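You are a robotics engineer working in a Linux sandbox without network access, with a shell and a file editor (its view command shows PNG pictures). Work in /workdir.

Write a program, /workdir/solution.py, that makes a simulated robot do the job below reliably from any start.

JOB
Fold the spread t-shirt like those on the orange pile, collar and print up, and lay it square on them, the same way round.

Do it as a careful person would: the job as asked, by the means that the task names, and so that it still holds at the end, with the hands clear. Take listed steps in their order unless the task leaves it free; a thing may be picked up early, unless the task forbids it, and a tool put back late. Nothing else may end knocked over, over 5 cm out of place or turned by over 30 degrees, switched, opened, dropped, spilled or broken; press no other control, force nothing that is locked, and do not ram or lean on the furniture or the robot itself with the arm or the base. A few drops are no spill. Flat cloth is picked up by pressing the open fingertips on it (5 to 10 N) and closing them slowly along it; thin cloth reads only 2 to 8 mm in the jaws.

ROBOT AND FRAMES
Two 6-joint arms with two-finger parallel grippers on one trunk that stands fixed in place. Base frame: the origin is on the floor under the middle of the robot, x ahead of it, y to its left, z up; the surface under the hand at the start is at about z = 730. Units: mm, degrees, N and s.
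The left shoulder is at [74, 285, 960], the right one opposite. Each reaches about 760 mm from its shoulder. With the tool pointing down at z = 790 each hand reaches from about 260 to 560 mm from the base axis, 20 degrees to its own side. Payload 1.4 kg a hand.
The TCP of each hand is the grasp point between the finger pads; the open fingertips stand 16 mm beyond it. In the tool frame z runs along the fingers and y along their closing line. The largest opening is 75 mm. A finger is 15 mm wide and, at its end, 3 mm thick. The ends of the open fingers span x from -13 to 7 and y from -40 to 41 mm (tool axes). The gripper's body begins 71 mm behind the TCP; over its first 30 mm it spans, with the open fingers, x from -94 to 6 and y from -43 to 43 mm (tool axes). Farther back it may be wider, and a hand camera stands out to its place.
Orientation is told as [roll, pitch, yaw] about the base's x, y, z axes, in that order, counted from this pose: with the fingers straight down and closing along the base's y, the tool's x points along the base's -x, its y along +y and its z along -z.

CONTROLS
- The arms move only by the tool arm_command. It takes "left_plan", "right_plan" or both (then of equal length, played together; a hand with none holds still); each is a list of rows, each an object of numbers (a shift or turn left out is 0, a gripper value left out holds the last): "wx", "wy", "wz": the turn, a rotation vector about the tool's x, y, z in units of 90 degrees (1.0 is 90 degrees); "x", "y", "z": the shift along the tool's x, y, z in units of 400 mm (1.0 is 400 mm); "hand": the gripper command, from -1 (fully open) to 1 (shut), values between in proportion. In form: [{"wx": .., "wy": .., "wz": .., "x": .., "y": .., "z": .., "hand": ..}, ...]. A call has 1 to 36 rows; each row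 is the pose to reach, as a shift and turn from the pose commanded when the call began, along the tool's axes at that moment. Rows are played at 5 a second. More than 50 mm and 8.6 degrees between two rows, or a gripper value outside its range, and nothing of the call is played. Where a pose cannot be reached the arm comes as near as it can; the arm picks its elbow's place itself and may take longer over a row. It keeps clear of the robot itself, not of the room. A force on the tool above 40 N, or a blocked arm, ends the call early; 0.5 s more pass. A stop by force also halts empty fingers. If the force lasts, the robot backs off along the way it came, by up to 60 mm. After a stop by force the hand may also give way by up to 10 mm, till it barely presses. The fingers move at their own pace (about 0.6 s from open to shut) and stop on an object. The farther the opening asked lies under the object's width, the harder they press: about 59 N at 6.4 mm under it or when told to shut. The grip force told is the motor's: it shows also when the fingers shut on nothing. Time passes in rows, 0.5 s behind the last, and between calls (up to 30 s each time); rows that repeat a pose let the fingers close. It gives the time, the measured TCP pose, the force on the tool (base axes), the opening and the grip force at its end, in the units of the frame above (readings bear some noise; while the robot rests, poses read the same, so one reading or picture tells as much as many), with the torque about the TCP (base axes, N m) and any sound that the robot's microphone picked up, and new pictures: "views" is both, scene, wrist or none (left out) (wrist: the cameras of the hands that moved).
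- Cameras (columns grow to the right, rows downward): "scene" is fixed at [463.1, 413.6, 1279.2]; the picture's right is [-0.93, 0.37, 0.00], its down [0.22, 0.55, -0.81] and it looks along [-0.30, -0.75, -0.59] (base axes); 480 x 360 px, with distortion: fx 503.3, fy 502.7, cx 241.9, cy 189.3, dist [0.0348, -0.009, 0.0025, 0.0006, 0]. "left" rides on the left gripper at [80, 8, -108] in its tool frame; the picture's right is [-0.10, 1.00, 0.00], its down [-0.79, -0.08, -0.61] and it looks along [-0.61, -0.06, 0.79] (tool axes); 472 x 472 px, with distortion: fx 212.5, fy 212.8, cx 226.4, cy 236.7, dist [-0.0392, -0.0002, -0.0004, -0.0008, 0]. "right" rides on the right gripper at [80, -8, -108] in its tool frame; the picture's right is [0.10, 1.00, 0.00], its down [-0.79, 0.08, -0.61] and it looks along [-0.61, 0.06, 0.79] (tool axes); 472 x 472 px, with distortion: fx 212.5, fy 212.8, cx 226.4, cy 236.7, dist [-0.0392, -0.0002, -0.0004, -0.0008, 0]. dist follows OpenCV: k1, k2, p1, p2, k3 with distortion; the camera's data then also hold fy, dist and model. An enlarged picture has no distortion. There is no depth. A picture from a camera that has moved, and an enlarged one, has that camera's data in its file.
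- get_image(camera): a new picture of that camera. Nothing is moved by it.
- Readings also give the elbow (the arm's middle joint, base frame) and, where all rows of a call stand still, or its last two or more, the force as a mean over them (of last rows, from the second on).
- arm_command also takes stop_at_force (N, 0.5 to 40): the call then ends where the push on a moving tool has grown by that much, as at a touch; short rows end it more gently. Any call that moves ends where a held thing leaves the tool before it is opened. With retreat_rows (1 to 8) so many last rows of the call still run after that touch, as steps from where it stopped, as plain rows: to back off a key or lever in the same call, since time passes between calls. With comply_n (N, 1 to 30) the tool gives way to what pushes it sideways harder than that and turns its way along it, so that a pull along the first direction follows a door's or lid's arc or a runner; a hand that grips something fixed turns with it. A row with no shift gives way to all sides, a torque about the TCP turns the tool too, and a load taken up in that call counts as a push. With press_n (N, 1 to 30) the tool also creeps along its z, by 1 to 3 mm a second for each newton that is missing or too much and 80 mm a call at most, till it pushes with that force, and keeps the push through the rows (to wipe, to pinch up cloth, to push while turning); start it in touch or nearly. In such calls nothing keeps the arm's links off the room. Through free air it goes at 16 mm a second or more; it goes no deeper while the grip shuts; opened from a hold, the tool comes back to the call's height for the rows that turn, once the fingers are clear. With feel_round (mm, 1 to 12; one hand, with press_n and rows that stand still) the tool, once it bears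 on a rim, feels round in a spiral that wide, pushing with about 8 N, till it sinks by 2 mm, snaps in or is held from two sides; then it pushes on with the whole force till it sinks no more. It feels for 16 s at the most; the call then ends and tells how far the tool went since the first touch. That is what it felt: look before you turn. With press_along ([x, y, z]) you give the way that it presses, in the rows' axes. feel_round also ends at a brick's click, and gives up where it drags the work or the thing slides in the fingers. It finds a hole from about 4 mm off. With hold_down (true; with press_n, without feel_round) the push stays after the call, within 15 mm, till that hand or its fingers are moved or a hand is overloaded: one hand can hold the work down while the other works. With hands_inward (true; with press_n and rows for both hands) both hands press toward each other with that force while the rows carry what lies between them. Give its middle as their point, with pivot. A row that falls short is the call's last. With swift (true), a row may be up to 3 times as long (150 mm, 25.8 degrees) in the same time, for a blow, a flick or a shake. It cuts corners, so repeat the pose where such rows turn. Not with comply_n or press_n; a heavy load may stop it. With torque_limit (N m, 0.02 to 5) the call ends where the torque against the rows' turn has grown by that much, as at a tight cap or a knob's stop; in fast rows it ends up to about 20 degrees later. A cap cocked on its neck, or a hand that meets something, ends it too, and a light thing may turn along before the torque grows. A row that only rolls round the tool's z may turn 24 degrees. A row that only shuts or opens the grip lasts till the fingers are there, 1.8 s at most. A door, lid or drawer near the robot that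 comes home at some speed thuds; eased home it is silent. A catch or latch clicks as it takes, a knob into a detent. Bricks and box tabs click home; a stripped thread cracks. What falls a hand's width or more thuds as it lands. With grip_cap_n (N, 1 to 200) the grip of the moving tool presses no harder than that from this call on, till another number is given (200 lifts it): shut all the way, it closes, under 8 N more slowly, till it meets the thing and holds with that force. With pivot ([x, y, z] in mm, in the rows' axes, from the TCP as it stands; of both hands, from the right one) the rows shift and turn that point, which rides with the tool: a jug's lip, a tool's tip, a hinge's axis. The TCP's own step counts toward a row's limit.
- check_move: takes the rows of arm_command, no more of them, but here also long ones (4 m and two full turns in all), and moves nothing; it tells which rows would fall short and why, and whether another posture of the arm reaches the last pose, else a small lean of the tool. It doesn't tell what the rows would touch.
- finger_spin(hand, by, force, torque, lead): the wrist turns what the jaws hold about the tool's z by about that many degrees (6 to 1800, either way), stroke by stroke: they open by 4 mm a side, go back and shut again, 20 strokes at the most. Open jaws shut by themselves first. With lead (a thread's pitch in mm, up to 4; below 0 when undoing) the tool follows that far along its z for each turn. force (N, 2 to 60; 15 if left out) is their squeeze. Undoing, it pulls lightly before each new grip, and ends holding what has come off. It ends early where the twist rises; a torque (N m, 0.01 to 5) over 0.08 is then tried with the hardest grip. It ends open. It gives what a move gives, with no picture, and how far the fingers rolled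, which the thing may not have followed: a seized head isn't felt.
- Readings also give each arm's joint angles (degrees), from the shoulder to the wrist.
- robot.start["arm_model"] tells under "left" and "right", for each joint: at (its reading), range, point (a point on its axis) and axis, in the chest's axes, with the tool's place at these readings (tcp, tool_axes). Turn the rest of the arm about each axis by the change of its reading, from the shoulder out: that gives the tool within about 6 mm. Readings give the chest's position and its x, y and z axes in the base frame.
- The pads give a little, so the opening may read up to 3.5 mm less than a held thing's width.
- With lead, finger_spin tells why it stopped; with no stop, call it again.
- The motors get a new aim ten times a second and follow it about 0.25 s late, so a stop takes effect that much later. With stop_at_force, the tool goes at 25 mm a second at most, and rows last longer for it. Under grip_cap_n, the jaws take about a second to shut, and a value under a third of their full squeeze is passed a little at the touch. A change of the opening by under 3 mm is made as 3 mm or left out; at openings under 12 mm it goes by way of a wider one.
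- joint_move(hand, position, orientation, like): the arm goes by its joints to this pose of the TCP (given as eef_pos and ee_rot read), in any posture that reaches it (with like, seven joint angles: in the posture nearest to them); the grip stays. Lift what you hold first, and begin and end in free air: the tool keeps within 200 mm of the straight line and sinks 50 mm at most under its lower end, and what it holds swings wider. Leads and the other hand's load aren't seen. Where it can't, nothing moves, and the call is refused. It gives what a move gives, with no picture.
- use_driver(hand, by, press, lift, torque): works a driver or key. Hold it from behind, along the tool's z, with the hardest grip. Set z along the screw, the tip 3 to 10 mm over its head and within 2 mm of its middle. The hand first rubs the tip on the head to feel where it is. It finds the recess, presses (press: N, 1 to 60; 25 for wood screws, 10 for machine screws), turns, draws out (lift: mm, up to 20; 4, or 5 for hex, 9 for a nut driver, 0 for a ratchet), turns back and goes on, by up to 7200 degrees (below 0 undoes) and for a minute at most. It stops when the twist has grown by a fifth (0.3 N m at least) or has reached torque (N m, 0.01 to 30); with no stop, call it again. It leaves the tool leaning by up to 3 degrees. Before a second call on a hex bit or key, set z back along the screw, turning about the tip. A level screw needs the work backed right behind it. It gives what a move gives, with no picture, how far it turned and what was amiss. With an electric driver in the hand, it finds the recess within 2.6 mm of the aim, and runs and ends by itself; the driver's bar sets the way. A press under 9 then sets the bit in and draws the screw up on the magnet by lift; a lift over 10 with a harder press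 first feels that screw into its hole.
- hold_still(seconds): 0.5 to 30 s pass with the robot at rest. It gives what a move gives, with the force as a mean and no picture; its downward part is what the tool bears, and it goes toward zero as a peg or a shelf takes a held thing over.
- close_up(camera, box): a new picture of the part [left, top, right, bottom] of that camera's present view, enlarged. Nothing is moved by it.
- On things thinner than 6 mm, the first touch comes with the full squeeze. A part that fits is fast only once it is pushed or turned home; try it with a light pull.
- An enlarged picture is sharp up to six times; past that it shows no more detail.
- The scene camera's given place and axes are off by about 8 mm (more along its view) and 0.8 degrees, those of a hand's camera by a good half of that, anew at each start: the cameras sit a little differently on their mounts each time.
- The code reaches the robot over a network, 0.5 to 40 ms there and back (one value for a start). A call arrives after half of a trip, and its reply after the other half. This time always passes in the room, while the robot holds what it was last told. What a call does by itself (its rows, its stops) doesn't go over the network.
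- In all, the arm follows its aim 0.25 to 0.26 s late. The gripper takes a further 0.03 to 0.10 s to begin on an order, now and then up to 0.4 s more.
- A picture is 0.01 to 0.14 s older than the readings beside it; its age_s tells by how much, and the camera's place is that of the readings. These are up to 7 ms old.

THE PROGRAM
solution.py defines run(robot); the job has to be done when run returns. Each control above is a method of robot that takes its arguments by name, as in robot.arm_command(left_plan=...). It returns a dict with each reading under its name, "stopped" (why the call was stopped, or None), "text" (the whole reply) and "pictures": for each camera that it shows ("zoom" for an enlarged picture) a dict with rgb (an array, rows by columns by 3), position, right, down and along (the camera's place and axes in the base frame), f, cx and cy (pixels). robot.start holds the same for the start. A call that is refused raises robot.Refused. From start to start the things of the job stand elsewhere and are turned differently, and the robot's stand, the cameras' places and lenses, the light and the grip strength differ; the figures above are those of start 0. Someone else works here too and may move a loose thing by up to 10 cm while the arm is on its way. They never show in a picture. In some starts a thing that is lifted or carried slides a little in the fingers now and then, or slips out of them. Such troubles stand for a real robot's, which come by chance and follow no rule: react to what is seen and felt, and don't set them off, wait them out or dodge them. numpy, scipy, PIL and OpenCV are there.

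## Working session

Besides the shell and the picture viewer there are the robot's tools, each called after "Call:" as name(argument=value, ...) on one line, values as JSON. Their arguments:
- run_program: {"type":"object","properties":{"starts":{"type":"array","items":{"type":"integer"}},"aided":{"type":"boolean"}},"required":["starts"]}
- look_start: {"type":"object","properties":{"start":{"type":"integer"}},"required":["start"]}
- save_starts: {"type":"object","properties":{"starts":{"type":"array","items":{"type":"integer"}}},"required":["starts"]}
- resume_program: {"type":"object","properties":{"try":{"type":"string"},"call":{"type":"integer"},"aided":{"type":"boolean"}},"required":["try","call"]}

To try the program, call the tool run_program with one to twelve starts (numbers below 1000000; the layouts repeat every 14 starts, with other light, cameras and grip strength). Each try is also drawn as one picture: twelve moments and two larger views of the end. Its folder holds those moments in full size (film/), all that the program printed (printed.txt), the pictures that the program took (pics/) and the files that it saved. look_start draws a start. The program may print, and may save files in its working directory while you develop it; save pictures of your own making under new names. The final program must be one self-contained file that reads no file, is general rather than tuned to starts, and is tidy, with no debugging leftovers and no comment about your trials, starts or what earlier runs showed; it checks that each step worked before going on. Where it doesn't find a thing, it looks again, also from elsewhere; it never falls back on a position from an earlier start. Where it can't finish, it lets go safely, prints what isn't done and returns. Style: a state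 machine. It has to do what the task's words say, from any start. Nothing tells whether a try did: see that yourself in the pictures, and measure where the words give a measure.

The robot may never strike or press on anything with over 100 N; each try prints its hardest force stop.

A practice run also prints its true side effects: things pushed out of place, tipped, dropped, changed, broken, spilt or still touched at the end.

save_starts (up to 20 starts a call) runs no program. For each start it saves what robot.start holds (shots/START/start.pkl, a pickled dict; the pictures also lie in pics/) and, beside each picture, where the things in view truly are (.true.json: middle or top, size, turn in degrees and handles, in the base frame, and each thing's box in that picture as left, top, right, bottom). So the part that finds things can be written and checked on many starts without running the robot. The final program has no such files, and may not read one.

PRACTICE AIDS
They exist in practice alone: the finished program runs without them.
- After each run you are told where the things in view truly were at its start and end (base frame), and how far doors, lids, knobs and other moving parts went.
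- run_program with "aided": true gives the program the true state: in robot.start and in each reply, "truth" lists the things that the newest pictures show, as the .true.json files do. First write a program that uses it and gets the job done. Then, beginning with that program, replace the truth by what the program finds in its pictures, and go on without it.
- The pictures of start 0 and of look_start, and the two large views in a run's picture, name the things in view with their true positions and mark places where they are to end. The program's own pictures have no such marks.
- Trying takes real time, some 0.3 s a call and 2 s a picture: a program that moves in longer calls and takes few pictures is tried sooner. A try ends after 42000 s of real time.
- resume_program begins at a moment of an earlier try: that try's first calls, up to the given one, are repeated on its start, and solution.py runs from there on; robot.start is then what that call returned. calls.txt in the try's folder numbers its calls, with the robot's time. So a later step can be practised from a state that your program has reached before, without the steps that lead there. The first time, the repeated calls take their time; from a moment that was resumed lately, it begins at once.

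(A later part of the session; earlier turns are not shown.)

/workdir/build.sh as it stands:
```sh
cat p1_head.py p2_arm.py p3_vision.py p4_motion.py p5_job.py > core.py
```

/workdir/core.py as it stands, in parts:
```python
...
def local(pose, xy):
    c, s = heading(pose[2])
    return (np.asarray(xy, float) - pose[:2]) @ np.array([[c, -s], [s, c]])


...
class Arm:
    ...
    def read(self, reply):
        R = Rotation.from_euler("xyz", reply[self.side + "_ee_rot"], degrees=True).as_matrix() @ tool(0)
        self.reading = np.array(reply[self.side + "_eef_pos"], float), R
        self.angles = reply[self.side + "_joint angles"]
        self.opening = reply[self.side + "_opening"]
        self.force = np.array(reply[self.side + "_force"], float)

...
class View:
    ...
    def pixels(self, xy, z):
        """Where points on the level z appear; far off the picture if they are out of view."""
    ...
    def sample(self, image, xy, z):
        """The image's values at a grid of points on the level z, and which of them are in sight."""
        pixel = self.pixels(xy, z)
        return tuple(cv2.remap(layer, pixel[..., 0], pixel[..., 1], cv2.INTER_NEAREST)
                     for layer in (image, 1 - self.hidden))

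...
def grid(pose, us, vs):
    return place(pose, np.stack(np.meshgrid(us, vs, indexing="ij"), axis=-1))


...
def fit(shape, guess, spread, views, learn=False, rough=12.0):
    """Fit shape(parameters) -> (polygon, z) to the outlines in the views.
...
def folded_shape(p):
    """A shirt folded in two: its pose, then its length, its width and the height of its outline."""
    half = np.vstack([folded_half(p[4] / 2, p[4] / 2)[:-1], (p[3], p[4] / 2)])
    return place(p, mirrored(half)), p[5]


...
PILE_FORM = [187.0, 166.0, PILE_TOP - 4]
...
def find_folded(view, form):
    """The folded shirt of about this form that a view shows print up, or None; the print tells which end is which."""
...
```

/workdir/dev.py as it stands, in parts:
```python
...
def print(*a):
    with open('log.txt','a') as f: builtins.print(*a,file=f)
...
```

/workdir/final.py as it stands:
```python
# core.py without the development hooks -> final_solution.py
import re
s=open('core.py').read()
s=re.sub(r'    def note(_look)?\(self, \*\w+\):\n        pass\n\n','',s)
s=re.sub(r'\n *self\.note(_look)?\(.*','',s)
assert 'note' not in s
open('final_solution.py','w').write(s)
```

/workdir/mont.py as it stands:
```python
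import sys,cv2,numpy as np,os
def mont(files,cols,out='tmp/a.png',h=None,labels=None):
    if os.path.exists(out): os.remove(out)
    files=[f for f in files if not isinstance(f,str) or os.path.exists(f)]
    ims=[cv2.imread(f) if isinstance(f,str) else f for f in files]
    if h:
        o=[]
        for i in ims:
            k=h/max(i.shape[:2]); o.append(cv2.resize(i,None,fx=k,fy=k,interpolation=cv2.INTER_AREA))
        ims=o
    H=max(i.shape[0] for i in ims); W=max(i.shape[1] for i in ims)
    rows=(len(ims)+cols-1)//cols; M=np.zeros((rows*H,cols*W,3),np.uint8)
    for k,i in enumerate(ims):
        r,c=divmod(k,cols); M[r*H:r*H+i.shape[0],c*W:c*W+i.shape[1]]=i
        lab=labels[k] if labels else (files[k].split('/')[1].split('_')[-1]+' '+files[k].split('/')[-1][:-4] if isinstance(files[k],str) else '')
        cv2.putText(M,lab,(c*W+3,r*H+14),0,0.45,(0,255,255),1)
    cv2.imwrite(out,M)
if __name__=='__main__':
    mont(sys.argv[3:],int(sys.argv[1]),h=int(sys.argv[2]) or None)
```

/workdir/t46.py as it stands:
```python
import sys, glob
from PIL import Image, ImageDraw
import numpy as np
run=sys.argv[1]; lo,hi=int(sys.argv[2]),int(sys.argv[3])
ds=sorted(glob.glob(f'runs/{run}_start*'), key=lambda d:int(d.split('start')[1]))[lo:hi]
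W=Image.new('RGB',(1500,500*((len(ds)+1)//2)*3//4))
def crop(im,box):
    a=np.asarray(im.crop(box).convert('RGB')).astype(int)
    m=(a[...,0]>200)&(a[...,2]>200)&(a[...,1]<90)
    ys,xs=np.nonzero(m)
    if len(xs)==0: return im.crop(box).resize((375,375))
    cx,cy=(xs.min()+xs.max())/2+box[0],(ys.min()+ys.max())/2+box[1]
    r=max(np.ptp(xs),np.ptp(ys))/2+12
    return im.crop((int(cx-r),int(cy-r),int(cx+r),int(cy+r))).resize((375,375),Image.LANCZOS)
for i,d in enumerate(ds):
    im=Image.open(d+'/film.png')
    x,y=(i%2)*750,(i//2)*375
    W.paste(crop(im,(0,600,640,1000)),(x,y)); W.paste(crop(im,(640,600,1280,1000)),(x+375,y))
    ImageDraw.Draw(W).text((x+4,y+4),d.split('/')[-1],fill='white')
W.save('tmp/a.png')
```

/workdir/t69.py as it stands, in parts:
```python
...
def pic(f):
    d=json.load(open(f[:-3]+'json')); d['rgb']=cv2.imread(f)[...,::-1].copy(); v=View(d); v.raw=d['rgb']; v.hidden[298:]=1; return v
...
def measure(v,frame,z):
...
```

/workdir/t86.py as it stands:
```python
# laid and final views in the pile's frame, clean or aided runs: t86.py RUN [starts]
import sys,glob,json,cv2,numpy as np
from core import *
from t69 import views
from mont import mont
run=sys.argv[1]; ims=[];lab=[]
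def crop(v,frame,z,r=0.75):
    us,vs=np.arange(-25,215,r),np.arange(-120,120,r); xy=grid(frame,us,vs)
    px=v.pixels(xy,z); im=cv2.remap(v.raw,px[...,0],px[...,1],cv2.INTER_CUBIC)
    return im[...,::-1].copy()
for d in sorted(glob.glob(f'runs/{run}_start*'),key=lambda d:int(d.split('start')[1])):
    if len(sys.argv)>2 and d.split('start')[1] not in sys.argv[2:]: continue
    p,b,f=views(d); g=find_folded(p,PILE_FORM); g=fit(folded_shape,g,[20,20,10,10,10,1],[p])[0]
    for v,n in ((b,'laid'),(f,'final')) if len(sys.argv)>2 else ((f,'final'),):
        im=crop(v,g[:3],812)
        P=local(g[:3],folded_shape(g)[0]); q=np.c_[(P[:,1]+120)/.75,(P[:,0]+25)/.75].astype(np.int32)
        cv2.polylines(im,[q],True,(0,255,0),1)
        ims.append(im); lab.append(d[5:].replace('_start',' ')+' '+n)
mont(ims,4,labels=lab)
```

```bash
cd /workdir; sh build.sh && python final.py && cp final_solution.py solution.py && cp solution.py tmp/sol_121.py && mkdir -p tmp/src121 && cp p?_*.py tmp/src121/; python -c "import solution; print(solution.LANDED, solution.TRAIL)"; grep -n "note\|pickle\|open(" solution.py; diff tmp/sol_120.py solution.py
```

```text
(28, 20) 2.0
704c704
< DRAW, ARC_UP, ARC_DOWN, LANDED = (292, 110), [(185, 110), (143, 114)], [(102, 120), (66, 90), (42, 52)], (31, 20)
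---
> DRAW, ARC_UP, ARC_DOWN, LANDED = (292, 110), [(185, 110), (143, 114)], [(102, 120), (66, 90), (42, 52)], (28, 20)
716c716
< CARRYING = [((-105, -160), 35, 0.1, 35), ((-125, -45), 50, 0.55, 18), ((-80, 12), 112, 0.95, -10), ((-20, 12), 140, 1, -15)]
---
> CARRYING = [((-105, -160), 35, 0.1, 35), ((-125, -45), 50, 0.55, 18), ((-80, 10), 112, 0.95, -10), ((-20, 10), 140, 1, -15)]
718,719c718,719
< LAYING = [((-146, 12), 92, -10), ((-86, 12), 85, 5), ((-53, 12), 55, 22), ((-35, 12), 28, 35), ((-24, 12), 18, 40)]
< TRAIL = 3.0  # degrees by which the shirt trails the turning hand
---
> LAYING = [((-146, 10), 92, -10), ((-86, 10), 85, 5), ((-53, 10), 55, 22), ((-35, 10), 28, 35), ((-24, 10), 18, 40)]
> TRAIL = 2.0  # degrees by which the shirt trails the turning hand
786c786,787
<         self.drags, self.setbacks = 0, []
---
>         self.slant = np.eye(3)  # how the right hand is turned against the fold that it holds
>         self.drags, self.strokes, self.setbacks = 0, 0, []
1039a1041
>         self.slant = tool(yaw, 0, BITE_ROLL).T @ pose[1]
1230,1231c1232,1233
<         self.hands.move({"right": [arm.holding(at(xy, TABLE + z), tool(yaw + spin * share, 0, roll)) for xy, z, share, roll in route]},
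<                         step=28.0, rest=1)
---
>         self.hands.move({"right": [arm.holding(at(xy, TABLE + z), tool(yaw + spin * share, 0, roll) @ self.slant)
>                                    for xy, z, share, roll in route]}, step=28.0, rest=1)
1243c1245
<                 R = tool(self.pile[2] + 90 - TRAIL, 0, roll)
---
>                 R = tool(self.pile[2] + 90 - TRAIL, 0, roll) @ self.slant
1258,1260c1260,1264
<         self.stroke(place(np.r_[ink, laid[2]], NECK), laid[2] + 90, NECK_OPENINGS, anchored=False)
<         for uv, direction in STROKES:
<             self.stroke(place(laid, np.add(uv, (laid[3], 0))), laid[2] + direction, STROKE_OPENINGS, anchored=True)
---
>         strokes = [(place(np.r_[ink, laid[2]], NECK), laid[2] + 90, NECK_OPENINGS, False)]
>         strokes += [(place(laid, np.add(uv, (laid[3], 0))), laid[2] + way, STROKE_OPENINGS, True) for uv, way in STROKES]
>         for stroke in strokes[self.strokes:]:
>             self.strokes += 1
>             self.stroke(*stroke)
1291c1295
<         return "inspect" if {"carry", "lay", "smooth", "inspect"} & set(self.setbacks) else "give_up"
---
>         return "smooth" if {"carry", "lay", "smooth", "inspect"} & set(self.setbacks) else "give_up"
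```

Call:
run_program(starts=[232,233,234,235,236,237,238,239,240,241])

```text
start 232: the program ran to its end; ended at 241 s after 205 calls; force stops 0; side effects: none; picture: runs/121_start232/film.png
truly, at the start (base frame, mm): orange t-shirt middle [467.0, -4.0, 732.0], its own corners (two of the hem, then the upper outer ends) [[635.0, -195.0, 732.0], [700.0, 99.0, 732.0], [418.0, 242.0, 733.0], [319.0, -207.0, 733.0]], the middle of its top edge [291.0, 35.0, 732.0], 100% lying open; folded orange t-shirt middle [362.0, -421.0, 781.0], turned -90.0 degrees; folded orange t-shirt middle [368.0, -423.0, 760.0], turned -89.0 degrees; folded orange t-shirt middle [362.0, -418.0, 740.0], turned -91.0 degrees
truly, at the end (base frame, mm): orange t-shirt middle [353.0, -423.0, 802.0], its own corners (two of the hem, then the upper outer ends) [[447.0, -415.0, 801.0], [442.0, -449.0, 800.0], [391.0, -387.0, 807.0], [390.0, -425.0, 800.0]], the middle of its top edge [433.0, -422.0, 801.0], 29% lying open; folded orange t-shirt middle [362.0, -422.0, 781.0], turned -90.0 degrees; folded orange t-shirt middle [368.0, -424.0, 760.0], turned -89.0 degrees; folded orange t-shirt middle [362.0, -418.0, 740.0], turned -92.0 degrees
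Done: the shirt lies on the pile, its size off by 15 mm and its edges by up to 13 mm

start 233: the program ran to its end; ended at 217 s after 176 calls; force stops 0; side effects: none; picture: runs/121_start233/film.png
truly, at the start (base frame, mm): orange t-shirt middle [432.0, -45.0, 732.0], its own corners (two of the hem, then the upper outer ends) [[616.0, -221.0, 732.0], [655.0, 78.0, 733.0], [362.0, 197.0, 733.0], [302.0, -260.0, 733.0]], the middle of its top edge [254.0, -21.0, 732.0], 100% lying open; folded orange t-shirt middle [312.0, -471.0, 781.0], turned -90.0 degrees; folded orange t-shirt middle [318.0, -473.0, 760.0], turned -89.0 degrees; folded orange t-shirt middle [312.0, -468.0, 740.0], turned -91.0 degrees
truly, at the end (base frame, mm): orange t-shirt middle [300.0, -473.0, 802.0], its own corners (two of the hem, then the upper outer ends) [[391.0, -456.0, 801.0], [384.0, -498.0, 797.0], [341.0, -430.0, 813.0], [290.0, -474.0, 796.0]], the middle of its top edge [387.0, -465.0, 802.0], 25% lying open; folded orange t-shirt middle [307.0, -473.0, 781.0], turned -91.0 degrees; folded orange t-shirt middle [314.0, -475.0, 760.0], turned -90.0 degrees; folded orange t-shirt middle [307.0, -470.0, 740.0], turned -93.0 degrees
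Done: the shirt lies on the pile, its size off by 8 mm and its edges by up to 9 mm

start 234: the program ran to its end; ended at 228 s after 178 calls; force stops 0; side effects: none; picture: runs/121_start234/film.png
truly, at the start (base frame, mm): orange t-shirt middle [481.0, -89.0, 732.0], its own corners (two of the hem, then the upper outer ends) [[695.0, -227.0, 732.0], [677.0, 73.0, 732.0], [366.0, 134.0, 733.0], [394.0, -325.0, 733.0]], the middle of its top edge [301.0, -100.0, 732.0], 100% lying open; folded orange t-shirt middle [362.0, -521.0, 781.0], turned -90.0 degrees; folded orange t-shirt middle [368.0, -523.0, 760.0], turned -89.0 degrees; folded orange t-shirt middle [362.0, -518.0, 740.0], turned -91.0 degrees
truly, at the end (base frame, mm): orange t-shirt middle [347.0, -524.0, 803.0], its own corners (two of the hem, then the upper outer ends) [[439.0, -499.0, 801.0], [433.0, -539.0, 798.0], [388.0, -494.0, 807.0], [332.0, -505.0, 796.0]], the middle of its top edge [436.0, -535.0, 797.0], 28% lying open; folded orange t-shirt middle [362.0, -522.0, 781.0], turned -90.0 degrees; folded orange t-shirt middle [368.0, -523.0, 760.0], turned -89.0 degrees; folded orange t-shirt middle [362.0, -518.0, 740.0], turned -91.0 degrees
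Done: the shirt lies on the pile, its size off by 15 mm and its edges by up to 12 mm

start 235: the program ran to its end; ended at 249 s after 187 calls; force stops 0; side effects: none; picture: runs/121_start235/film.png
truly, at the start (base frame, mm): orange t-shirt middle [479.0, 92.0, 732.0], its own corners (two of the hem, then the upper outer ends) [[618.0, -120.0, 732.0], [723.0, 162.0, 732.0], [465.0, 344.0, 733.0], [303.0, -88.0, 733.0]], the middle of its top edge [310.0, 156.0, 732.0], 100% lying open; folded orange t-shirt middle [362.0, -371.0, 781.0], turned -90.0 degrees; folded orange t-shirt middle [368.0, -373.0, 760.0], turned -89.0 degrees; folded orange t-shirt middle [362.0, -368.0, 740.0], turned -91.0 degrees
truly, at the end (base frame, mm): orange t-shirt middle [345.0, -383.0, 802.0], its own corners (two of the hem, then the upper outer ends) [[438.0, -377.0, 801.0], [436.0, -411.0, 797.0], [388.0, -348.0, 811.0], [348.0, -369.0, 796.0]], the middle of its top edge [424.0, -393.0, 796.0], 28% lying open; folded orange t-shirt middle [362.0, -372.0, 781.0], turned -90.0 degrees; folded orange t-shirt middle [368.0, -373.0, 760.0], turned -89.0 degrees; folded orange t-shirt middle [362.0, -368.0, 740.0], turned -91.0 degrees
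Done: the shirt lies on the pile, its size off by 12 mm and its edges by up to 15 mm

start 236: the program ran to its end; ended at 220 s after 181 calls; force stops 0; side effects: none; picture: runs/121_start236/film.png
truly, at the start (base frame, mm): orange t-shirt middle [428.0, 1.0, 732.0], its own corners (two of the hem, then the upper outer ends) [[590.0, -195.0, 732.0], [664.0, 97.0, 732.0], [387.0, 249.0, 733.0], [274.0, -197.0, 733.0]], the middle of its top edge [254.0, 45.0, 732.0], 100% lying open; folded orange t-shirt middle [312.0, -421.0, 781.0], turned -90.0 degrees; folded orange t-shirt middle [318.0, -423.0, 760.0], turned -89.0 degrees; folded orange t-shirt middle [312.0, -418.0, 740.0], turned -91.0 degrees
truly, at the end (base frame, mm): orange t-shirt middle [307.0, -428.0, 803.0], its own corners (two of the hem, then the upper outer ends) [[404.0, -417.0, 802.0], [398.0, -465.0, 798.0], [339.0, -385.0, 811.0], [284.0, -429.0, 796.0]], the middle of its top edge [390.0, -429.0, 808.0], 28% lying open; folded orange t-shirt middle [312.0, -422.0, 781.0], turned -90.0 degrees; folded orange t-shirt middle [318.0, -424.0, 760.0], turned -89.0 degrees; folded orange t-shirt middle [312.0, -418.0, 740.0], turned -92.0 degrees
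Done: the shirt lies on the pile, its size off by 5 mm and its edges by up to 7 mm

start 237: the program ran to its end; ended at 230 s after 179 calls; force stops 0; side effects: none; picture: runs/121_start237/film.png
truly, at the start (base frame, mm): orange t-shirt middle [374.0, -90.0, 732.0], its own corners (two of the hem, then the upper outer ends) [[575.0, -247.0, 732.0], [584.0, 54.0, 732.0], [280.0, 143.0, 733.0], [266.0, -317.0, 733.0]], the middle of its top edge [194.0, -85.0, 732.0], 100% lying open; folded orange t-shirt middle [312.0, -471.0, 781.0], turned -90.0 degrees; folded orange t-shirt middle [318.0, -473.0, 760.0], turned -89.0 degrees; folded orange t-shirt middle [312.0, -468.0, 740.0], turned -91.0 degrees
truly, at the end (base frame, mm): orange t-shirt middle [297.0, -477.0, 802.0], its own corners (two of the hem, then the upper outer ends) [[389.0, -464.0, 801.0], [395.0, -512.0, 799.0], [318.0, -426.0, 813.0], [305.0, -471.0, 797.0]], the middle of its top edge [381.0, -484.0, 800.0], 28% lying open; folded orange t-shirt middle [311.0, -472.0, 781.0], turned -91.0 degrees; folded orange t-shirt middle [318.0, -474.0, 760.0], turned -90.0 degrees; folded orange t-shirt middle [312.0, -469.0, 740.0], turned -92.0 degrees
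Done: the shirt lies on the pile, its size off by 6 mm and its edges by up to 10 mm

start 238: the program ran to its end; ended at 216 s after 181 calls; force stops 0; side effects: none; picture: runs/121_start238/film.png
truly, at the start (base frame, mm): orange t-shirt middle [420.0, -46.0, 732.0], its own corners (two of the hem, then the upper outer ends) [[610.0, -215.0, 732.0], [639.0, 84.0, 733.0], [342.0, 193.0, 733.0], [297.0, -265.0, 733.0]], the middle of its top edge [241.0, -28.0, 732.0], 100% lying open; folded orange t-shirt middle [312.0, -521.0, 781.0], turned -90.0 degrees; folded orange t-shirt middle [318.0, -523.0, 760.0], turned -89.0 degrees; folded orange t-shirt middle [312.0, -518.0, 740.0], turned -91.0 degrees
truly, at the end (base frame, mm): orange t-shirt middle [308.0, -519.0, 802.0], its own corners (two of the hem, then the upper outer ends) [[390.0, -499.0, 800.0], [397.0, -540.0, 798.0], [336.0, -481.0, 808.0], [334.0, -523.0, 799.0]], the middle of its top edge [396.0, -528.0, 798.0], 28% lying open; folded orange t-shirt middle [312.0, -521.0, 781.0], turned -90.0 degrees; folded orange t-shirt middle [318.0, -523.0, 760.0], turned -89.0 degrees; folded orange t-shirt middle [312.0, -518.0, 740.0], turned -91.0 degrees
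Done: the shirt lies on the pile, its size off by 12 mm and its edges by up to 20 mm

start 239: the program ran to its end; ended at 217 s after 179 calls; force stops 0; side effects: none; picture: runs/121_start239/film.png
truly, at the start (base frame, mm): orange t-shirt middle [494.0, 42.0, 732.0], its own corners (two of the hem, then the upper outer ends) [[702.0, -105.0, 732.0], [697.0, 196.0, 732.0], [389.0, 270.0, 733.0], [397.0, -190.0, 733.0]], the middle of its top edge [314.0, 39.0, 732.0], 100% lying open; folded orange t-shirt middle [412.0, -371.0, 781.0], turned -90.0 degrees; folded orange t-shirt middle [418.0, -373.0, 760.0], turned -89.0 degrees; folded orange t-shirt middle [412.0, -368.0, 740.0], turned -91.0 degrees
truly, at the end (base frame, mm): orange t-shirt middle [398.0, -376.0, 802.0], its own corners (two of the hem, then the upper outer ends) [[476.0, -352.0, 800.0], [470.0, -403.0, 796.0], [451.0, -338.0, 801.0], [364.0, -327.0, 800.0]], the middle of its top edge [495.0, -383.0, 793.0], 30% lying open; folded orange t-shirt middle [412.0, -371.0, 781.0], turned -90.0 degrees; folded orange t-shirt middle [418.0, -373.0, 760.0], turned -89.0 degrees; folded orange t-shirt middle [412.0, -368.0, 740.0], turned -91.0 degrees
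Done: the shirt lies on the pile, its size off by 12 mm and its edges by up to 9 mm

start 240: the program ran to its end; ended at 231 s after 185 calls; force stops 0; side effects: none; picture: runs/121_start240/film.png
truly, at the start (base frame, mm): orange t-shirt middle [397.0, 90.0, 732.0], its own corners (two of the hem, then the upper outer ends) [[622.0, -29.0, 732.0], [578.0, 269.0, 732.0], [264.0, 303.0, 733.0], [331.0, -152.0, 733.0]], the middle of its top edge [219.0, 64.0, 732.0], 100% lying open; folded orange t-shirt middle [312.0, -321.0, 781.0], turned -90.0 degrees; folded orange t-shirt middle [318.0, -323.0, 760.0], turned -89.0 degrees; folded orange t-shirt middle [312.0, -318.0, 740.0], turned -91.0 degrees
truly, at the end (base frame, mm): orange t-shirt middle [311.0, -330.0, 802.0], its own corners (two of the hem, then the upper outer ends) [[395.0, -309.0, 801.0], [396.0, -362.0, 798.0], [354.0, -287.0, 807.0], [318.0, -345.0, 796.0]], the middle of its top edge [400.0, -321.0, 803.0], 27% lying open; folded orange t-shirt middle [312.0, -321.0, 781.0], turned -90.0 degrees; folded orange t-shirt middle [318.0, -323.0, 760.0], turned -89.0 degrees; folded orange t-shirt middle [312.0, -318.0, 740.0], turned -91.0 degrees
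Done: the shirt lies on the pile, its size off by 4 mm and its edges by up to 7 mm

start 241: the program ran to its end; ended at 240 s after 201 calls; force stops 0; side effects: none; picture: runs/121_start241/film.png
truly, at the start (base frame, mm): orange t-shirt middle [526.0, 87.0, 732.0], its own corners (two of the hem, then the upper outer ends) [[709.0, -90.0, 732.0], [750.0, 209.0, 732.0], [458.0, 329.0, 733.0], [395.0, -127.0, 733.0]], the middle of its top edge [348.0, 112.0, 732.0], 100% lying open; folded orange t-shirt middle [412.0, -321.0, 781.0], turned -90.0 degrees; folded orange t-shirt middle [418.0, -323.0, 760.0], turned -89.0 degrees; folded orange t-shirt middle [412.0, -318.0, 740.0], turned -91.0 degrees
truly, at the end (base frame, mm): orange t-shirt middle [402.0, -329.0, 802.0], its own corners (two of the hem, then the upper outer ends) [[486.0, -312.0, 800.0], [474.0, -355.0, 799.0], [456.0, -307.0, 804.0], [413.0, -301.0, 801.0]], the middle of its top edge [492.0, -357.0, 795.0], 28% lying open; folded orange t-shirt middle [412.0, -321.0, 781.0], turned -90.0 degrees; folded orange t-shirt middle [418.0, -323.0, 760.0], turned -89.0 degrees; folded orange t-shirt middle [412.0, -318.0, 740.0], turned -91.0 degrees
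smooth: right hand out of reach, approached as far as the arm can
Done: the shirt lies on the pile, its size off by 13 mm and its edges by up to 13 mm
```

```bash
cd /workdir; python t86.py 121 232 233 234 235 236 237 && cp tmp/a.png tmp/a1.png; python t86.py 121 238 239 240 && cp tmp/a.png tmp/a2.png; ls runs/121_start241/pics | tail -16; tail -60 runs/121_start241/calls.txt | cut -c1-200
```

```text
178_scene.json
178_scene.png
180_left.json
180_left.png
181_right.json
181_right.png
182_scene.json
182_scene.png
184_right.json
184_right.png
186_right.json
186_right.png
227_right.json
227_right.png
229_right.json
229_right.png
142 178.0 s arm_command
143 178.8 s joint_move
144 179.5 s joint_move
145 181.1 s arm_command
146 183.4 s arm_command
147 183.4 s get_image
148 183.5 s get_image
149 183.5 s get_image
150 185.0 s arm_command
151 185.1 s get_image
152 185.1 s get_image
153 185.1 s get_image
154 187.0 s arm_command
155 187.1 s get_image
156 187.1 s get_image
157 187.2 s get_image
158 188.9 s arm_command
159 188.9 s get_image
160 191.2 s arm_command
161 191.3 s get_image
162 193.7 s arm_command
163 194.7 s arm_command
164 195.4 s arm_command
165 196.3 s arm_command
166 196.4 s check_move
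167 198.1 s arm_command
168 199.3 s arm_command
169 200.4 s arm_command
170 201.3 s arm_command
171 202.1 s arm_command
172 203.0 s arm_command
173 203.0 s check_move
174 204.8 s arm_command
175 205.9 s arm_command
176 208.9 s arm_command
177 209.8 s arm_command
178 210.5 s arm_command
179 211.7 s arm_command
180 211.7 s check_move
181 213.4 s arm_command
182 214.6 s arm_command
183 219.5 s arm_command
184 220.5 s arm_command
185 221.2 s arm_command
186 222.3 s arm_command
187 222.4 s check_move
188 224.1 s arm_command
189 225.3 s arm_command
190 228.3 s arm_command
191 229.2 s arm_command
192 230.0 s arm_command
193 231.1 s arm_command
194 231.1 s check_move
195 232.9 s arm_command
196 234.0 s arm_command
197 235.7 s arm_command
198 235.8 s get_image
199 237.9 s arm_command
200 237.9 s get_image
201 240.2 s arm_command
```

View /workdir/tmp/a1.png

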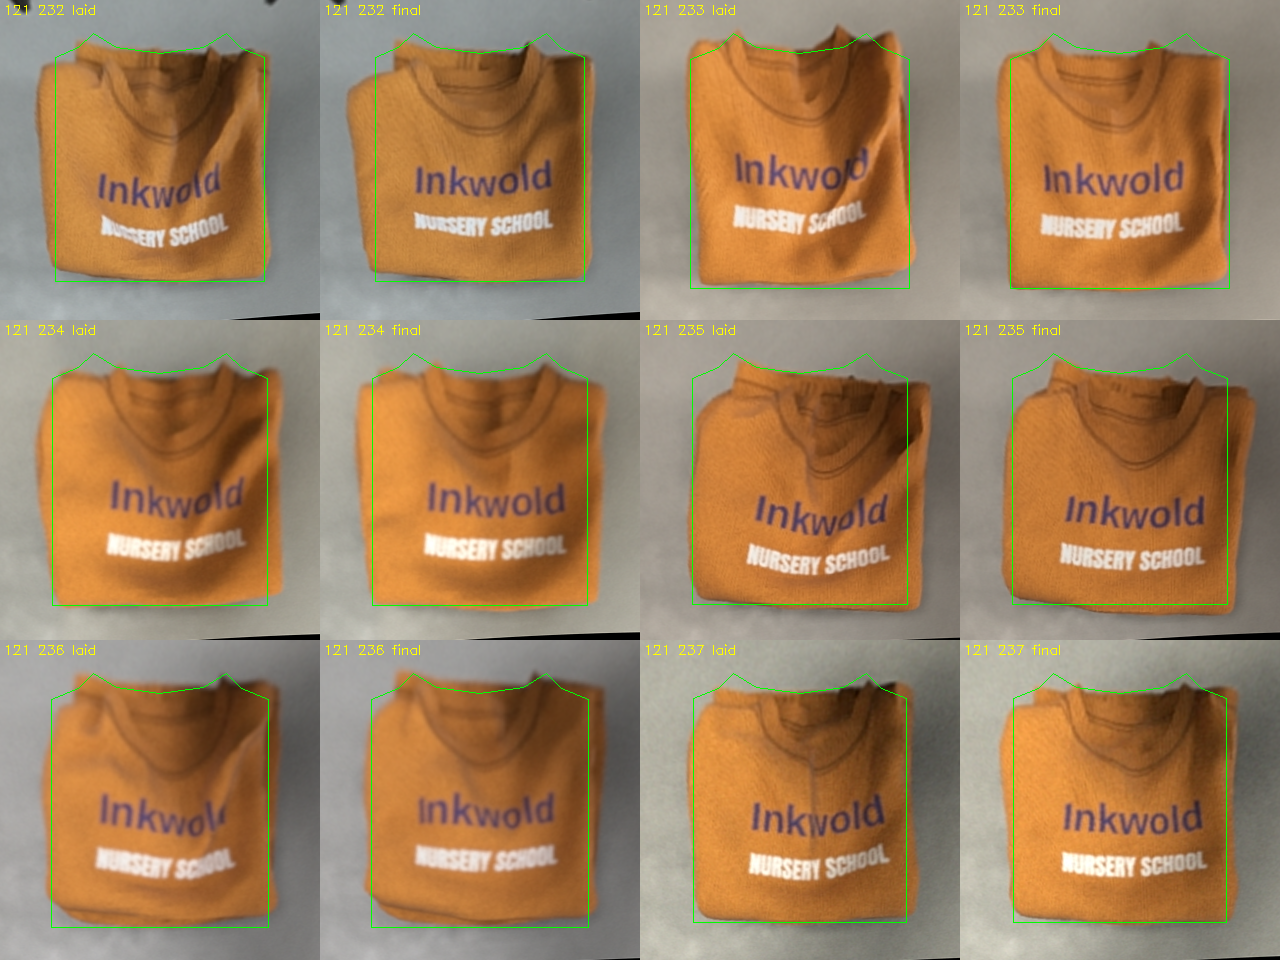

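View /workdir/tmp/a2.png

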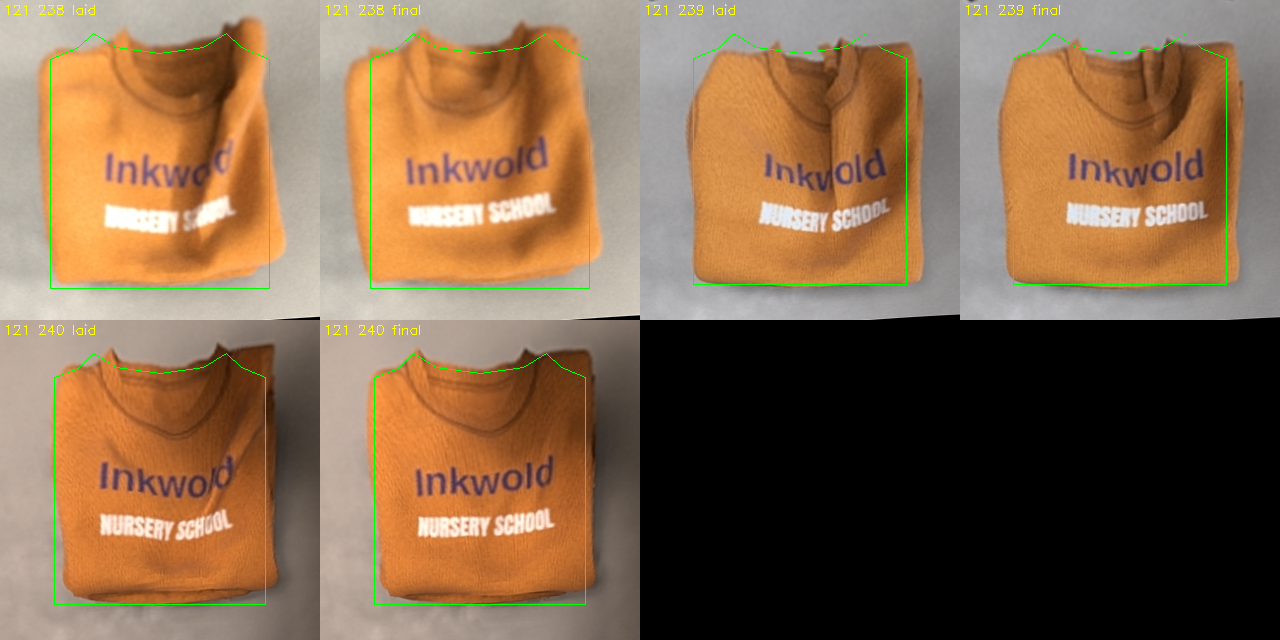

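View /workdir/runs/121_start241/film.png

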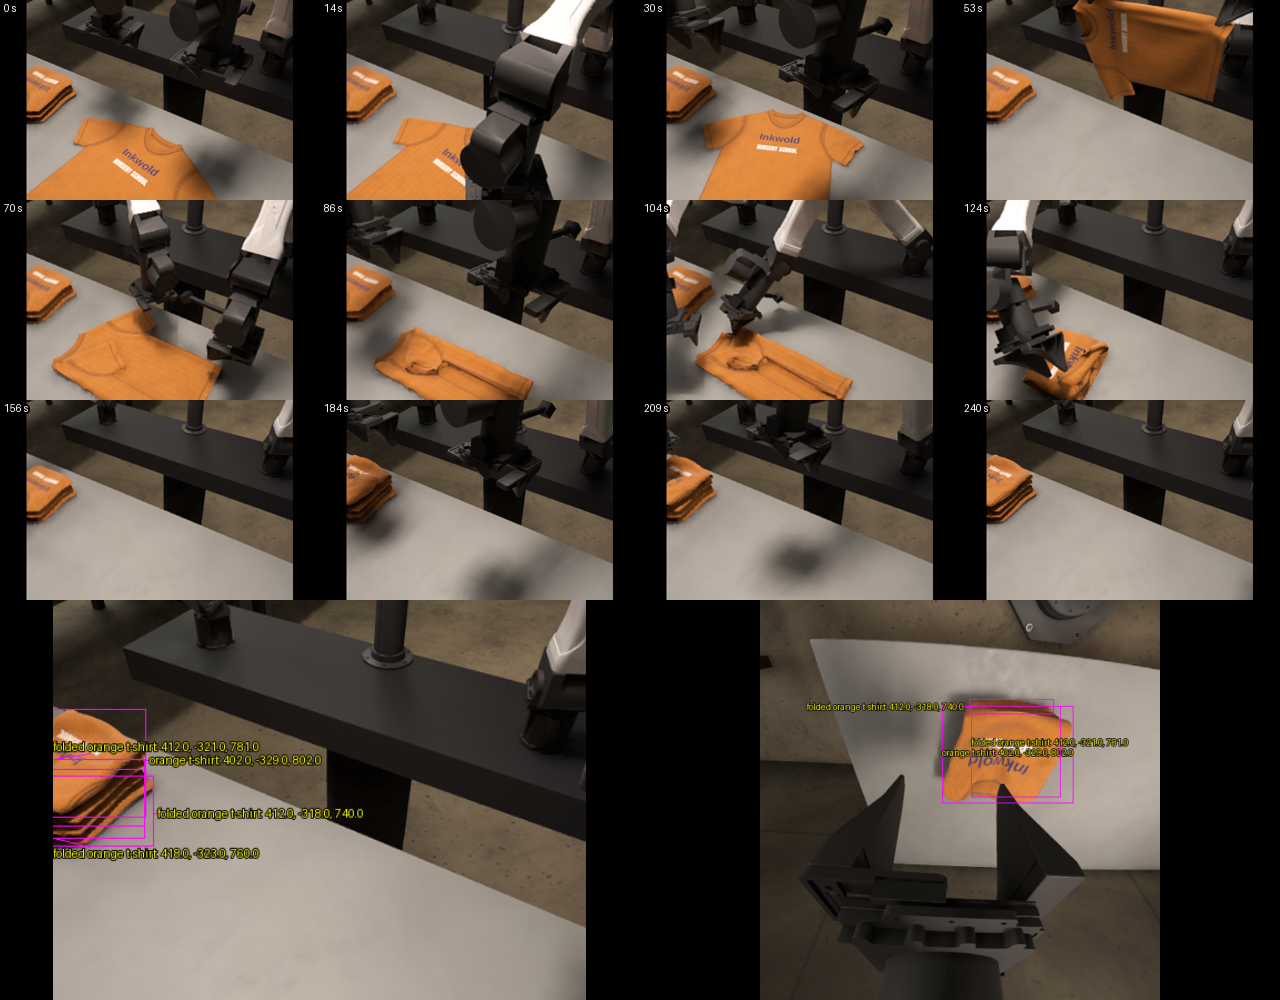

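```bash
cd /workdir; cat t69.py | head -50; cat t99.py | head -40; cat off.py | head -50; sed -n 132,143p runs/121_start241/calls.txt; ls runs/121_start241/pics/*right.png | tail -14
```

```text
# final state from the last overhead picture: print angle/offset and edge profile, in the pile's frame (t69.py RUN...)
import sys,glob,json,cv2,numpy as np,pickle
from core import *
from show import top,load,files
from mont import mont
np.set_printoptions(precision=0,suppress=True,linewidth=200)
def pic(f):
    d=json.load(open(f[:-3]+'json')); d['rgb']=cv2.imread(f)[...,::-1].copy(); v=View(d); v.raw=d['rgb']; v.hidden[298:]=1; return v
def views(d):
    if glob.glob(d+'/v_*'):
        r=d[5:]; return load(files(r,'*carry_right')[0]),load(files(r,'*smooth_right')[0]),load(files(r,'*inspect_right')[-2])
    fs=sorted(glob.glob(d+'/pics/*_right.png')); return pic(fs[-10]),pic(fs[-4]),pic(fs[-2])
def measure(v,frame,z):
    us,vs=np.arange(-50,240,1.),np.arange(-140,140,1.); xy=grid(frame,us,vs)
    px=v.pixels(xy,z); im=cv2.remap(v.raw,px[...,0],px[...,1],cv2.INTER_LINEAR).astype(float)
    cl=v.sample(v.cloth,xy,z)[0]>0; inner=cv2.erode(cl.astype(np.uint8),np.ones((15,15),np.uint8))>0
    white=inner&(im[...,2]>0.72*im[...,0])&(im.sum(2)>1.25*np.median(im.sum(2)[inner]))
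    P=np.argwhere(white).astype(float); m=P.mean(0); w,V=np.linalg.eigh(np.cov(P.T)); a=V[:,1]*np.sign(V[1,1])
    ang=np.degrees(np.arctan2(a[0],a[1]))
    side=[(vs[np.nonzero(cl[int(u+50)])[0][[0,-1]]] if cl[int(u+50)].any() else [np.nan]*2) for u in (35,70,110,150)]
    ends=[(us[np.nonzero(cl[:,int(q+140)])[0][[0,-1]]]) for q in (-60,0,60)]
    return np.r_[ang,us[0]+m[0],vs[0]+m[1],np.array(side).T.ravel(),np.array(ends).T.ravel()],im
if __name__=='__main__':
  for run in sys.argv[1:]:
    R=[];PI=[];B=[];avg=[]
    for d in sorted(glob.glob(f'runs/{run}_start*'),key=lambda d:int(d.split('start')[1])):
        p,b,f=views(d); g=find_folded(p,PILE_FORM); g=fit(folded_shape,g,[20,20,10,10,10,1],[p])[0]
        PI.append(measure(p,g[:3],786)[0]); r,im=measure(f,g[:3],812); R.append(r); avg.append(im); B.append(measure(b,g[:3],812)[0])
    print(run,'ang,u,v | +y side x4 | -y side x4 | collar end x3 | fold end x3')
    print(' pile ',np.nanmean(PI,0)); print(' laid ',np.nanmean(B,0)); print(' final',np.nanmean(R,0)); print(' sd   ',np.nanstd(R,0))
# bundle features before the carry against the final skew
from off import *
from t69 import views,measure
from mont import mont
from show import top
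rows=[];ims=[];hang=[]
for run in ('071','072','093','118','120'):
  for d in sorted(glob.glob(f'runs/{run}_start*')):
    s=int(d.split('start')[1])
    if s in (213,227): continue
    t=Try(run,s); fs=t.named('right'); pile=t.pile(); sh=bundle(t); v=t.view(fs[-8]); v.hidden[298:]=1
    b,im=measure(v,sh[:3],752)
    p,l,f=views(d); g=find_folded(p,PILE_FORM); g=fit(folded_shape,g,[20,20,10,10,10,1],[p])[0]
    r=measure(f,g[:3],812)[0]; la=measure(l,g[:3],812)[0]
    h=t.view(fs[-5],4)
    rows.append([s,pile[0],pile[1],sh[0],sh[1],wrap(sh[2]+90),sh[3],sh[4],b[0],b[1],b[2],b[-1]-b[-3],b[3]+b[7],b[6]+b[10],b[7]-b[3],b[8]-b[4],b[10]-b[6],r[0],r[2],r[3],r[4],r[7],r[8],r[8]-r[4],la[8]-la[4],r[-1]-r[-3]])
    ims.append(im[...,::-1].astype(np.uint8)); hang.append(h.raw[40:330,60:400,::-1].copy())
X=np.array(rows); K='s px py bx by bang blen bwid pang pu pv foldang shmid foldmid w35 w70 w150 ANG V N35 N70 F35 F70 W70 LW70 FOLDANG'.split()
pickle.dump((K,X,ims,hang),open('tmp/t99.pkl','wb')); X=np.where(np.isnan(X),np.nanmean(X,0),X)
print(dict(zip(K,X.mean(0).round(1).tolist()))); print(dict(zip(K,X.std(0).round(1).tolist())))
for y in ('ANG','V','N35','F35','W70','FOLDANG'):
    print(y,{k:round(float(np.corrcoef(X[:,i],X[:,K.index(y)])[0,1]),2) for i,k in enumerate(K[:17]) if abs(np.corrcoef(X[:,i],X[:,K.index(y)])[0,1])>.22})
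o=np.argsort(X[:,K.index('ANG')]); pick=list(o[:8])+list(o[24:28])+list(o[-4:]); lab=['%d %.0f'%(X[i,0],X[i,K.index('ANG')]) for i in pick]
mont([hang[i] for i in pick],4,labels=lab); os.system('cp tmp/a.png tmp/a1.png'); mont([ims[i] for i in pick],4,labels=lab)
"""Offline views of clean tries, with the calibration rebuilt from their survey pictures."""
import os,glob,json,pickle,numpy as np,cv2
from core import *
np.set_printoptions(precision=1,suppress=True,linewidth=200)
ST=pickle.load(open('/workdir/shots/0/start.pkl','rb'))
def mounts(st):
    out={}
    for side in SIDES:
        a=Arm(side,st); p,R=a.reading; pic=st['pictures'][side]
        out[side]=R.T@(np.array(pic['position'])-p),R.T@np.array([pic['right'],pic['down'],pic['along']]).T
    return out
M=mounts(ST)
class Try:
    def __init__(s,run,start):
        s.d=f'/workdir/runs/{run}_start{start}'; s.arms={h:Arm(h,ST) for h in SIDES}; s.files=sorted(glob.glob(s.d+'/pics/*.png'))
        cache=s.d+'/errors_off.pkl'
        if not os.path.exists(cache):
            views=[s.view(f) for f in s.files[:10]]
            pose=search(views[3:6],mirrored(PATTERN),CLOTH,range(-180,180,6))[0]
            shirt=fit(spread_shape,pose,[40,40,10],views[3:6],rough=20.0)[0]
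            _,errors,agree=fit(spread_shape,shirt,[40,40,10],views,learn=True)
            pickle.dump({a.side:e for a,(e,_) in errors.items()},open(cache,'wb'))
        for h,e in pickle.load(open(cache,'rb')).items(): s.arms[h].error=e
    def named(s,cam): return [f for f in s.files if f.endswith(cam+'.png')]
    def view(s,f,opening=75):
        pic=json.load(open(f[:-3]+'json')); pic['rgb']=cv2.imread(f)[...,::-1].copy(); side=f[:-4].split('_')[-1]; arm=s.arms.get(side)
        if arm:
            R=np.array([pic['right'],pic['down'],pic['along']]).T@M[side][1].T; U,_,V=np.linalg.svd(R); R=U@V
            arm.reading=np.array(pic['position'])-R@M[side][0],R; arm.opening=opening
        v=View(pic,arm); v.raw=pic['rgb']; v.tip=arm.tip if arm else None; return v
    def strip(s):
        n=int(s.named('scene')[-1].split('/')[-1][:3])
        vs=[s.view(f'{s.d}/pics/{n-2:03d}_left.png'),s.view(f'{s.d}/pics/{n-1:03d}_right.png'),s.view(f'{s.d}/pics/{n:03d}_scene.png')]
        pile=s.pile()
        for v in vs:
            for z in (TABLE,PILE_TOP): v.ignore(place(pile,(pile[3]/2,0))+SQUARE,z)
        g=np.r_[search(vs,*strip_shape(np.r_[0,0,0,[FOLD]*4]),range(78,103,6))[0],[FOLD]*4]
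        return fit(strip_shape,g,[20,20,5,8,8,20,20],vs,rough=20.0)[0]
    def pile(s):
        fs=s.named('right'); vs=[s.view(fs[-10]),s.view(fs[-9])]
        g=find_folded(vs[0],PILE_FORM); return fit(folded_shape,g,[20,20,10,10,10,2],vs)[0]
if __name__=='__main__':
    for k in range(4):
        m=mounts(pickle.load(open(f'/workdir/shots/{k}/start.pkl','rb'))); print([(m[h][0],turn_of(M[h][1].T@m[h][1])) for h in SIDES])
def bundle(t):
    fs=t.named('right'); vs=[t.view(fs[-8]),t.view(fs[-7])]; pile=t.pile()
    for v in vs:
        for z in (TABLE,PILE_TOP): v.ignore(place(pile,(pile[3]/2,0))+SQUARE,z)
    g=find_folded(vs[0],[DEPTH,WIDTH,CLOTH+12]); return fit(folded_shape,g,[20,20,5,12,8,1],vs,rough=20.0)[0]
132 168.1 s arm_command
133 168.1 s get_image
134 170.4 s arm_command
135 171.3 s arm_command
136 172.1 s arm_command
137 173.2 s arm_command
138 173.9 s arm_command
139 174.0 s check_move
140 175.7 s arm_command
141 176.5 s arm_command
142 178.0 s arm_command
143 178.8 s joint_move
runs/121_start241/pics/129_right.png
runs/121_start241/pics/131_right.png
runs/121_start241/pics/134_right.png
runs/121_start241/pics/136_right.png
runs/121_start241/pics/149_right.png
runs/121_start241/pics/155_right.png
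runs/121_start241/pics/157_right.png
runs/121_start241/pics/173_right.png
runs/121_start241/pics/177_right.png
runs/121_start241/pics/181_right.png
runs/121_start241/pics/184_right.png
runs/121_start241/pics/186_right.png
runs/121_start241/pics/227_right.png
runs/121_start241/pics/229_right.png
```

```bash
cd /workdir; cat > t103.py <<'E'
# final measures of clean tries against the pile's own measured outline
import warnings; warnings.simplefilter('ignore')
import sys,glob,cv2,numpy as np
from core import *
from t69 import pic,measure
from mont import mont
ims=[];lab=[]
for d in sorted(glob.glob(f'runs/{sys.argv[1]}_start*')):
    fs=sorted(glob.glob(d+'/pics/*_right.png')); rec='smooth:' in open(d+'/printed.txt').read()
    p,f=pic(fs[-16 if rec else -10]),pic(fs[-2])
    g=find_folded(p,PILE_FORM); g=fit(folded_shape,g,[20,20,10,10,10,1],[p])[0]
    a=measure(p,g[:3],786)[0]; r=measure(f,g[:3],812)[0]
    us,vs=np.arange(-50,240,1.),np.arange(-140,140,1.); xy=grid(g[:3],us,vs)
    def ext(v,z):
        cl=cv2.morphologyEx((v.sample(v.cloth,xy,z)[0]>0).astype(np.uint8),cv2.MORPH_OPEN,np.ones((5,5),np.uint8)); i,j=np.nonzero(cl); return np.array([us[i].min(),us[i].max(),vs[j].min(),vs[j].max()])
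    e0=ext(p,786); e=ext(f,808)
    print(d[-3:],'print turn %.0f'%(r[0]-a[0]),'print side %.0f'%(r[2]-a[2]),'pile',e0,'extremes over pile (collar, fold, near, far)',(e-e0)*[-1,1,-1,1],'size diff',(e[1::2]-e[::2])-(e0[1::2]-e0[::2]),'mean width',np.nanmean(r[7:11]-r[3:7]).round(),np.nanmean(a[7:11]-a[3:7]).round())
    if d[-3:] in sys.argv[2:]:
        for v,z,n in ((p,786,'pile'),(f,812,'final')):
            u2,v2=np.arange(-25,215,.75),np.arange(-120,120,.75); px=v.pixels(grid(g[:3],u2,v2),z); im=cv2.remap(v.raw,px[...,0],px[...,1],cv2.INTER_CUBIC)[...,::-1].copy()
            P=local(g[:3],folded_shape(g)[0]); cv2.polylines(im,[np.c_[(P[:,1]+120)/.75,(P[:,0]+25)/.75].astype(np.int32)],True,(0,255,0),1); ims.append(im); lab.append(d[-3:]+' '+n)
mont(ims,4,labels=lab)
E
python t103.py 121 241 239; cp tmp/a.png tmp/a1.png; python t46.py 121 0 10
```

```text
232 print turn 0 print side 4 pile [  5. 185. -83.  81.] extremes over pile (collar, fold, near, far) [-0.  1. 17.  5.] size diff [ 1. 22.] mean width 174.0 158.0
233 print turn -0 print side -8 pile [  3. 190. -86.  84.] extremes over pile (collar, fold, near, far) [-2.  3.  7. -4.] size diff [1. 3.] mean width 166.0 165.0
234 print turn 1 print side 1 pile [  5. 189. -85.  83.] extremes over pile (collar, fold, near, far) [-2.  3.  8. 12.] size diff [ 1. 20.] mean width 180.0 164.0
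235 print turn 2 print side 7 pile [  6. 189. -84.  83.] extremes over pile (collar, fold, near, far) [ 2.  7.  5. 19.] size diff [ 9. 24.] mean width 175.0 163.0
236 print turn 1 print side 3 pile [  4. 190. -85.  84.] extremes over pile (collar, fold, near, far) [ 7. -2.  2. 11.] size diff [ 5. 13.] mean width 173.0 166.0
237 print turn 1 print side 2 pile [  4. 185. -83.  81.] extremes over pile (collar, fold, near, far) [-5.  3.  7.  7.] size diff [-2. 14.] mean width 170.0 161.0
238 print turn -5 print side 0 pile [  3. 190. -86.  85.] extremes over pile (collar, fold, near, far) [11. -3. 15.  7.] size diff [ 8. 22.] mean width 179.0 166.0
239 print turn -0 print side 6 pile [  4. 187. -81.  84.] extremes over pile (collar, fold, near, far) [-1.  4. 10.  9.] size diff [ 3. 19.] mean width 175.0 160.0
240 print turn -2 print side 2 pile [  4. 187. -82.  83.] extremes over pile (collar, fold, near, far) [8. 0. 3. 4.] size diff [8. 7.] mean width 164.0 161.0
Traceback (most recent call last):
  File "/workdir/t103.py", line 11, in <module>
    g=find_folded(p,PILE_FORM); g=fit(folded_shape,g,[20,20,10,10,10,1],[p])[0]
                                  ~~~^^^^^^^^^^^^^^^^^^^^^^^^^^^^^^^^^^^^^^^
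  File "/workdir/core.py", line 443, in fit
    n = len(guess)
TypeError: object of type 'NoneType' has no len()
```

View /workdir/tmp/a1.png

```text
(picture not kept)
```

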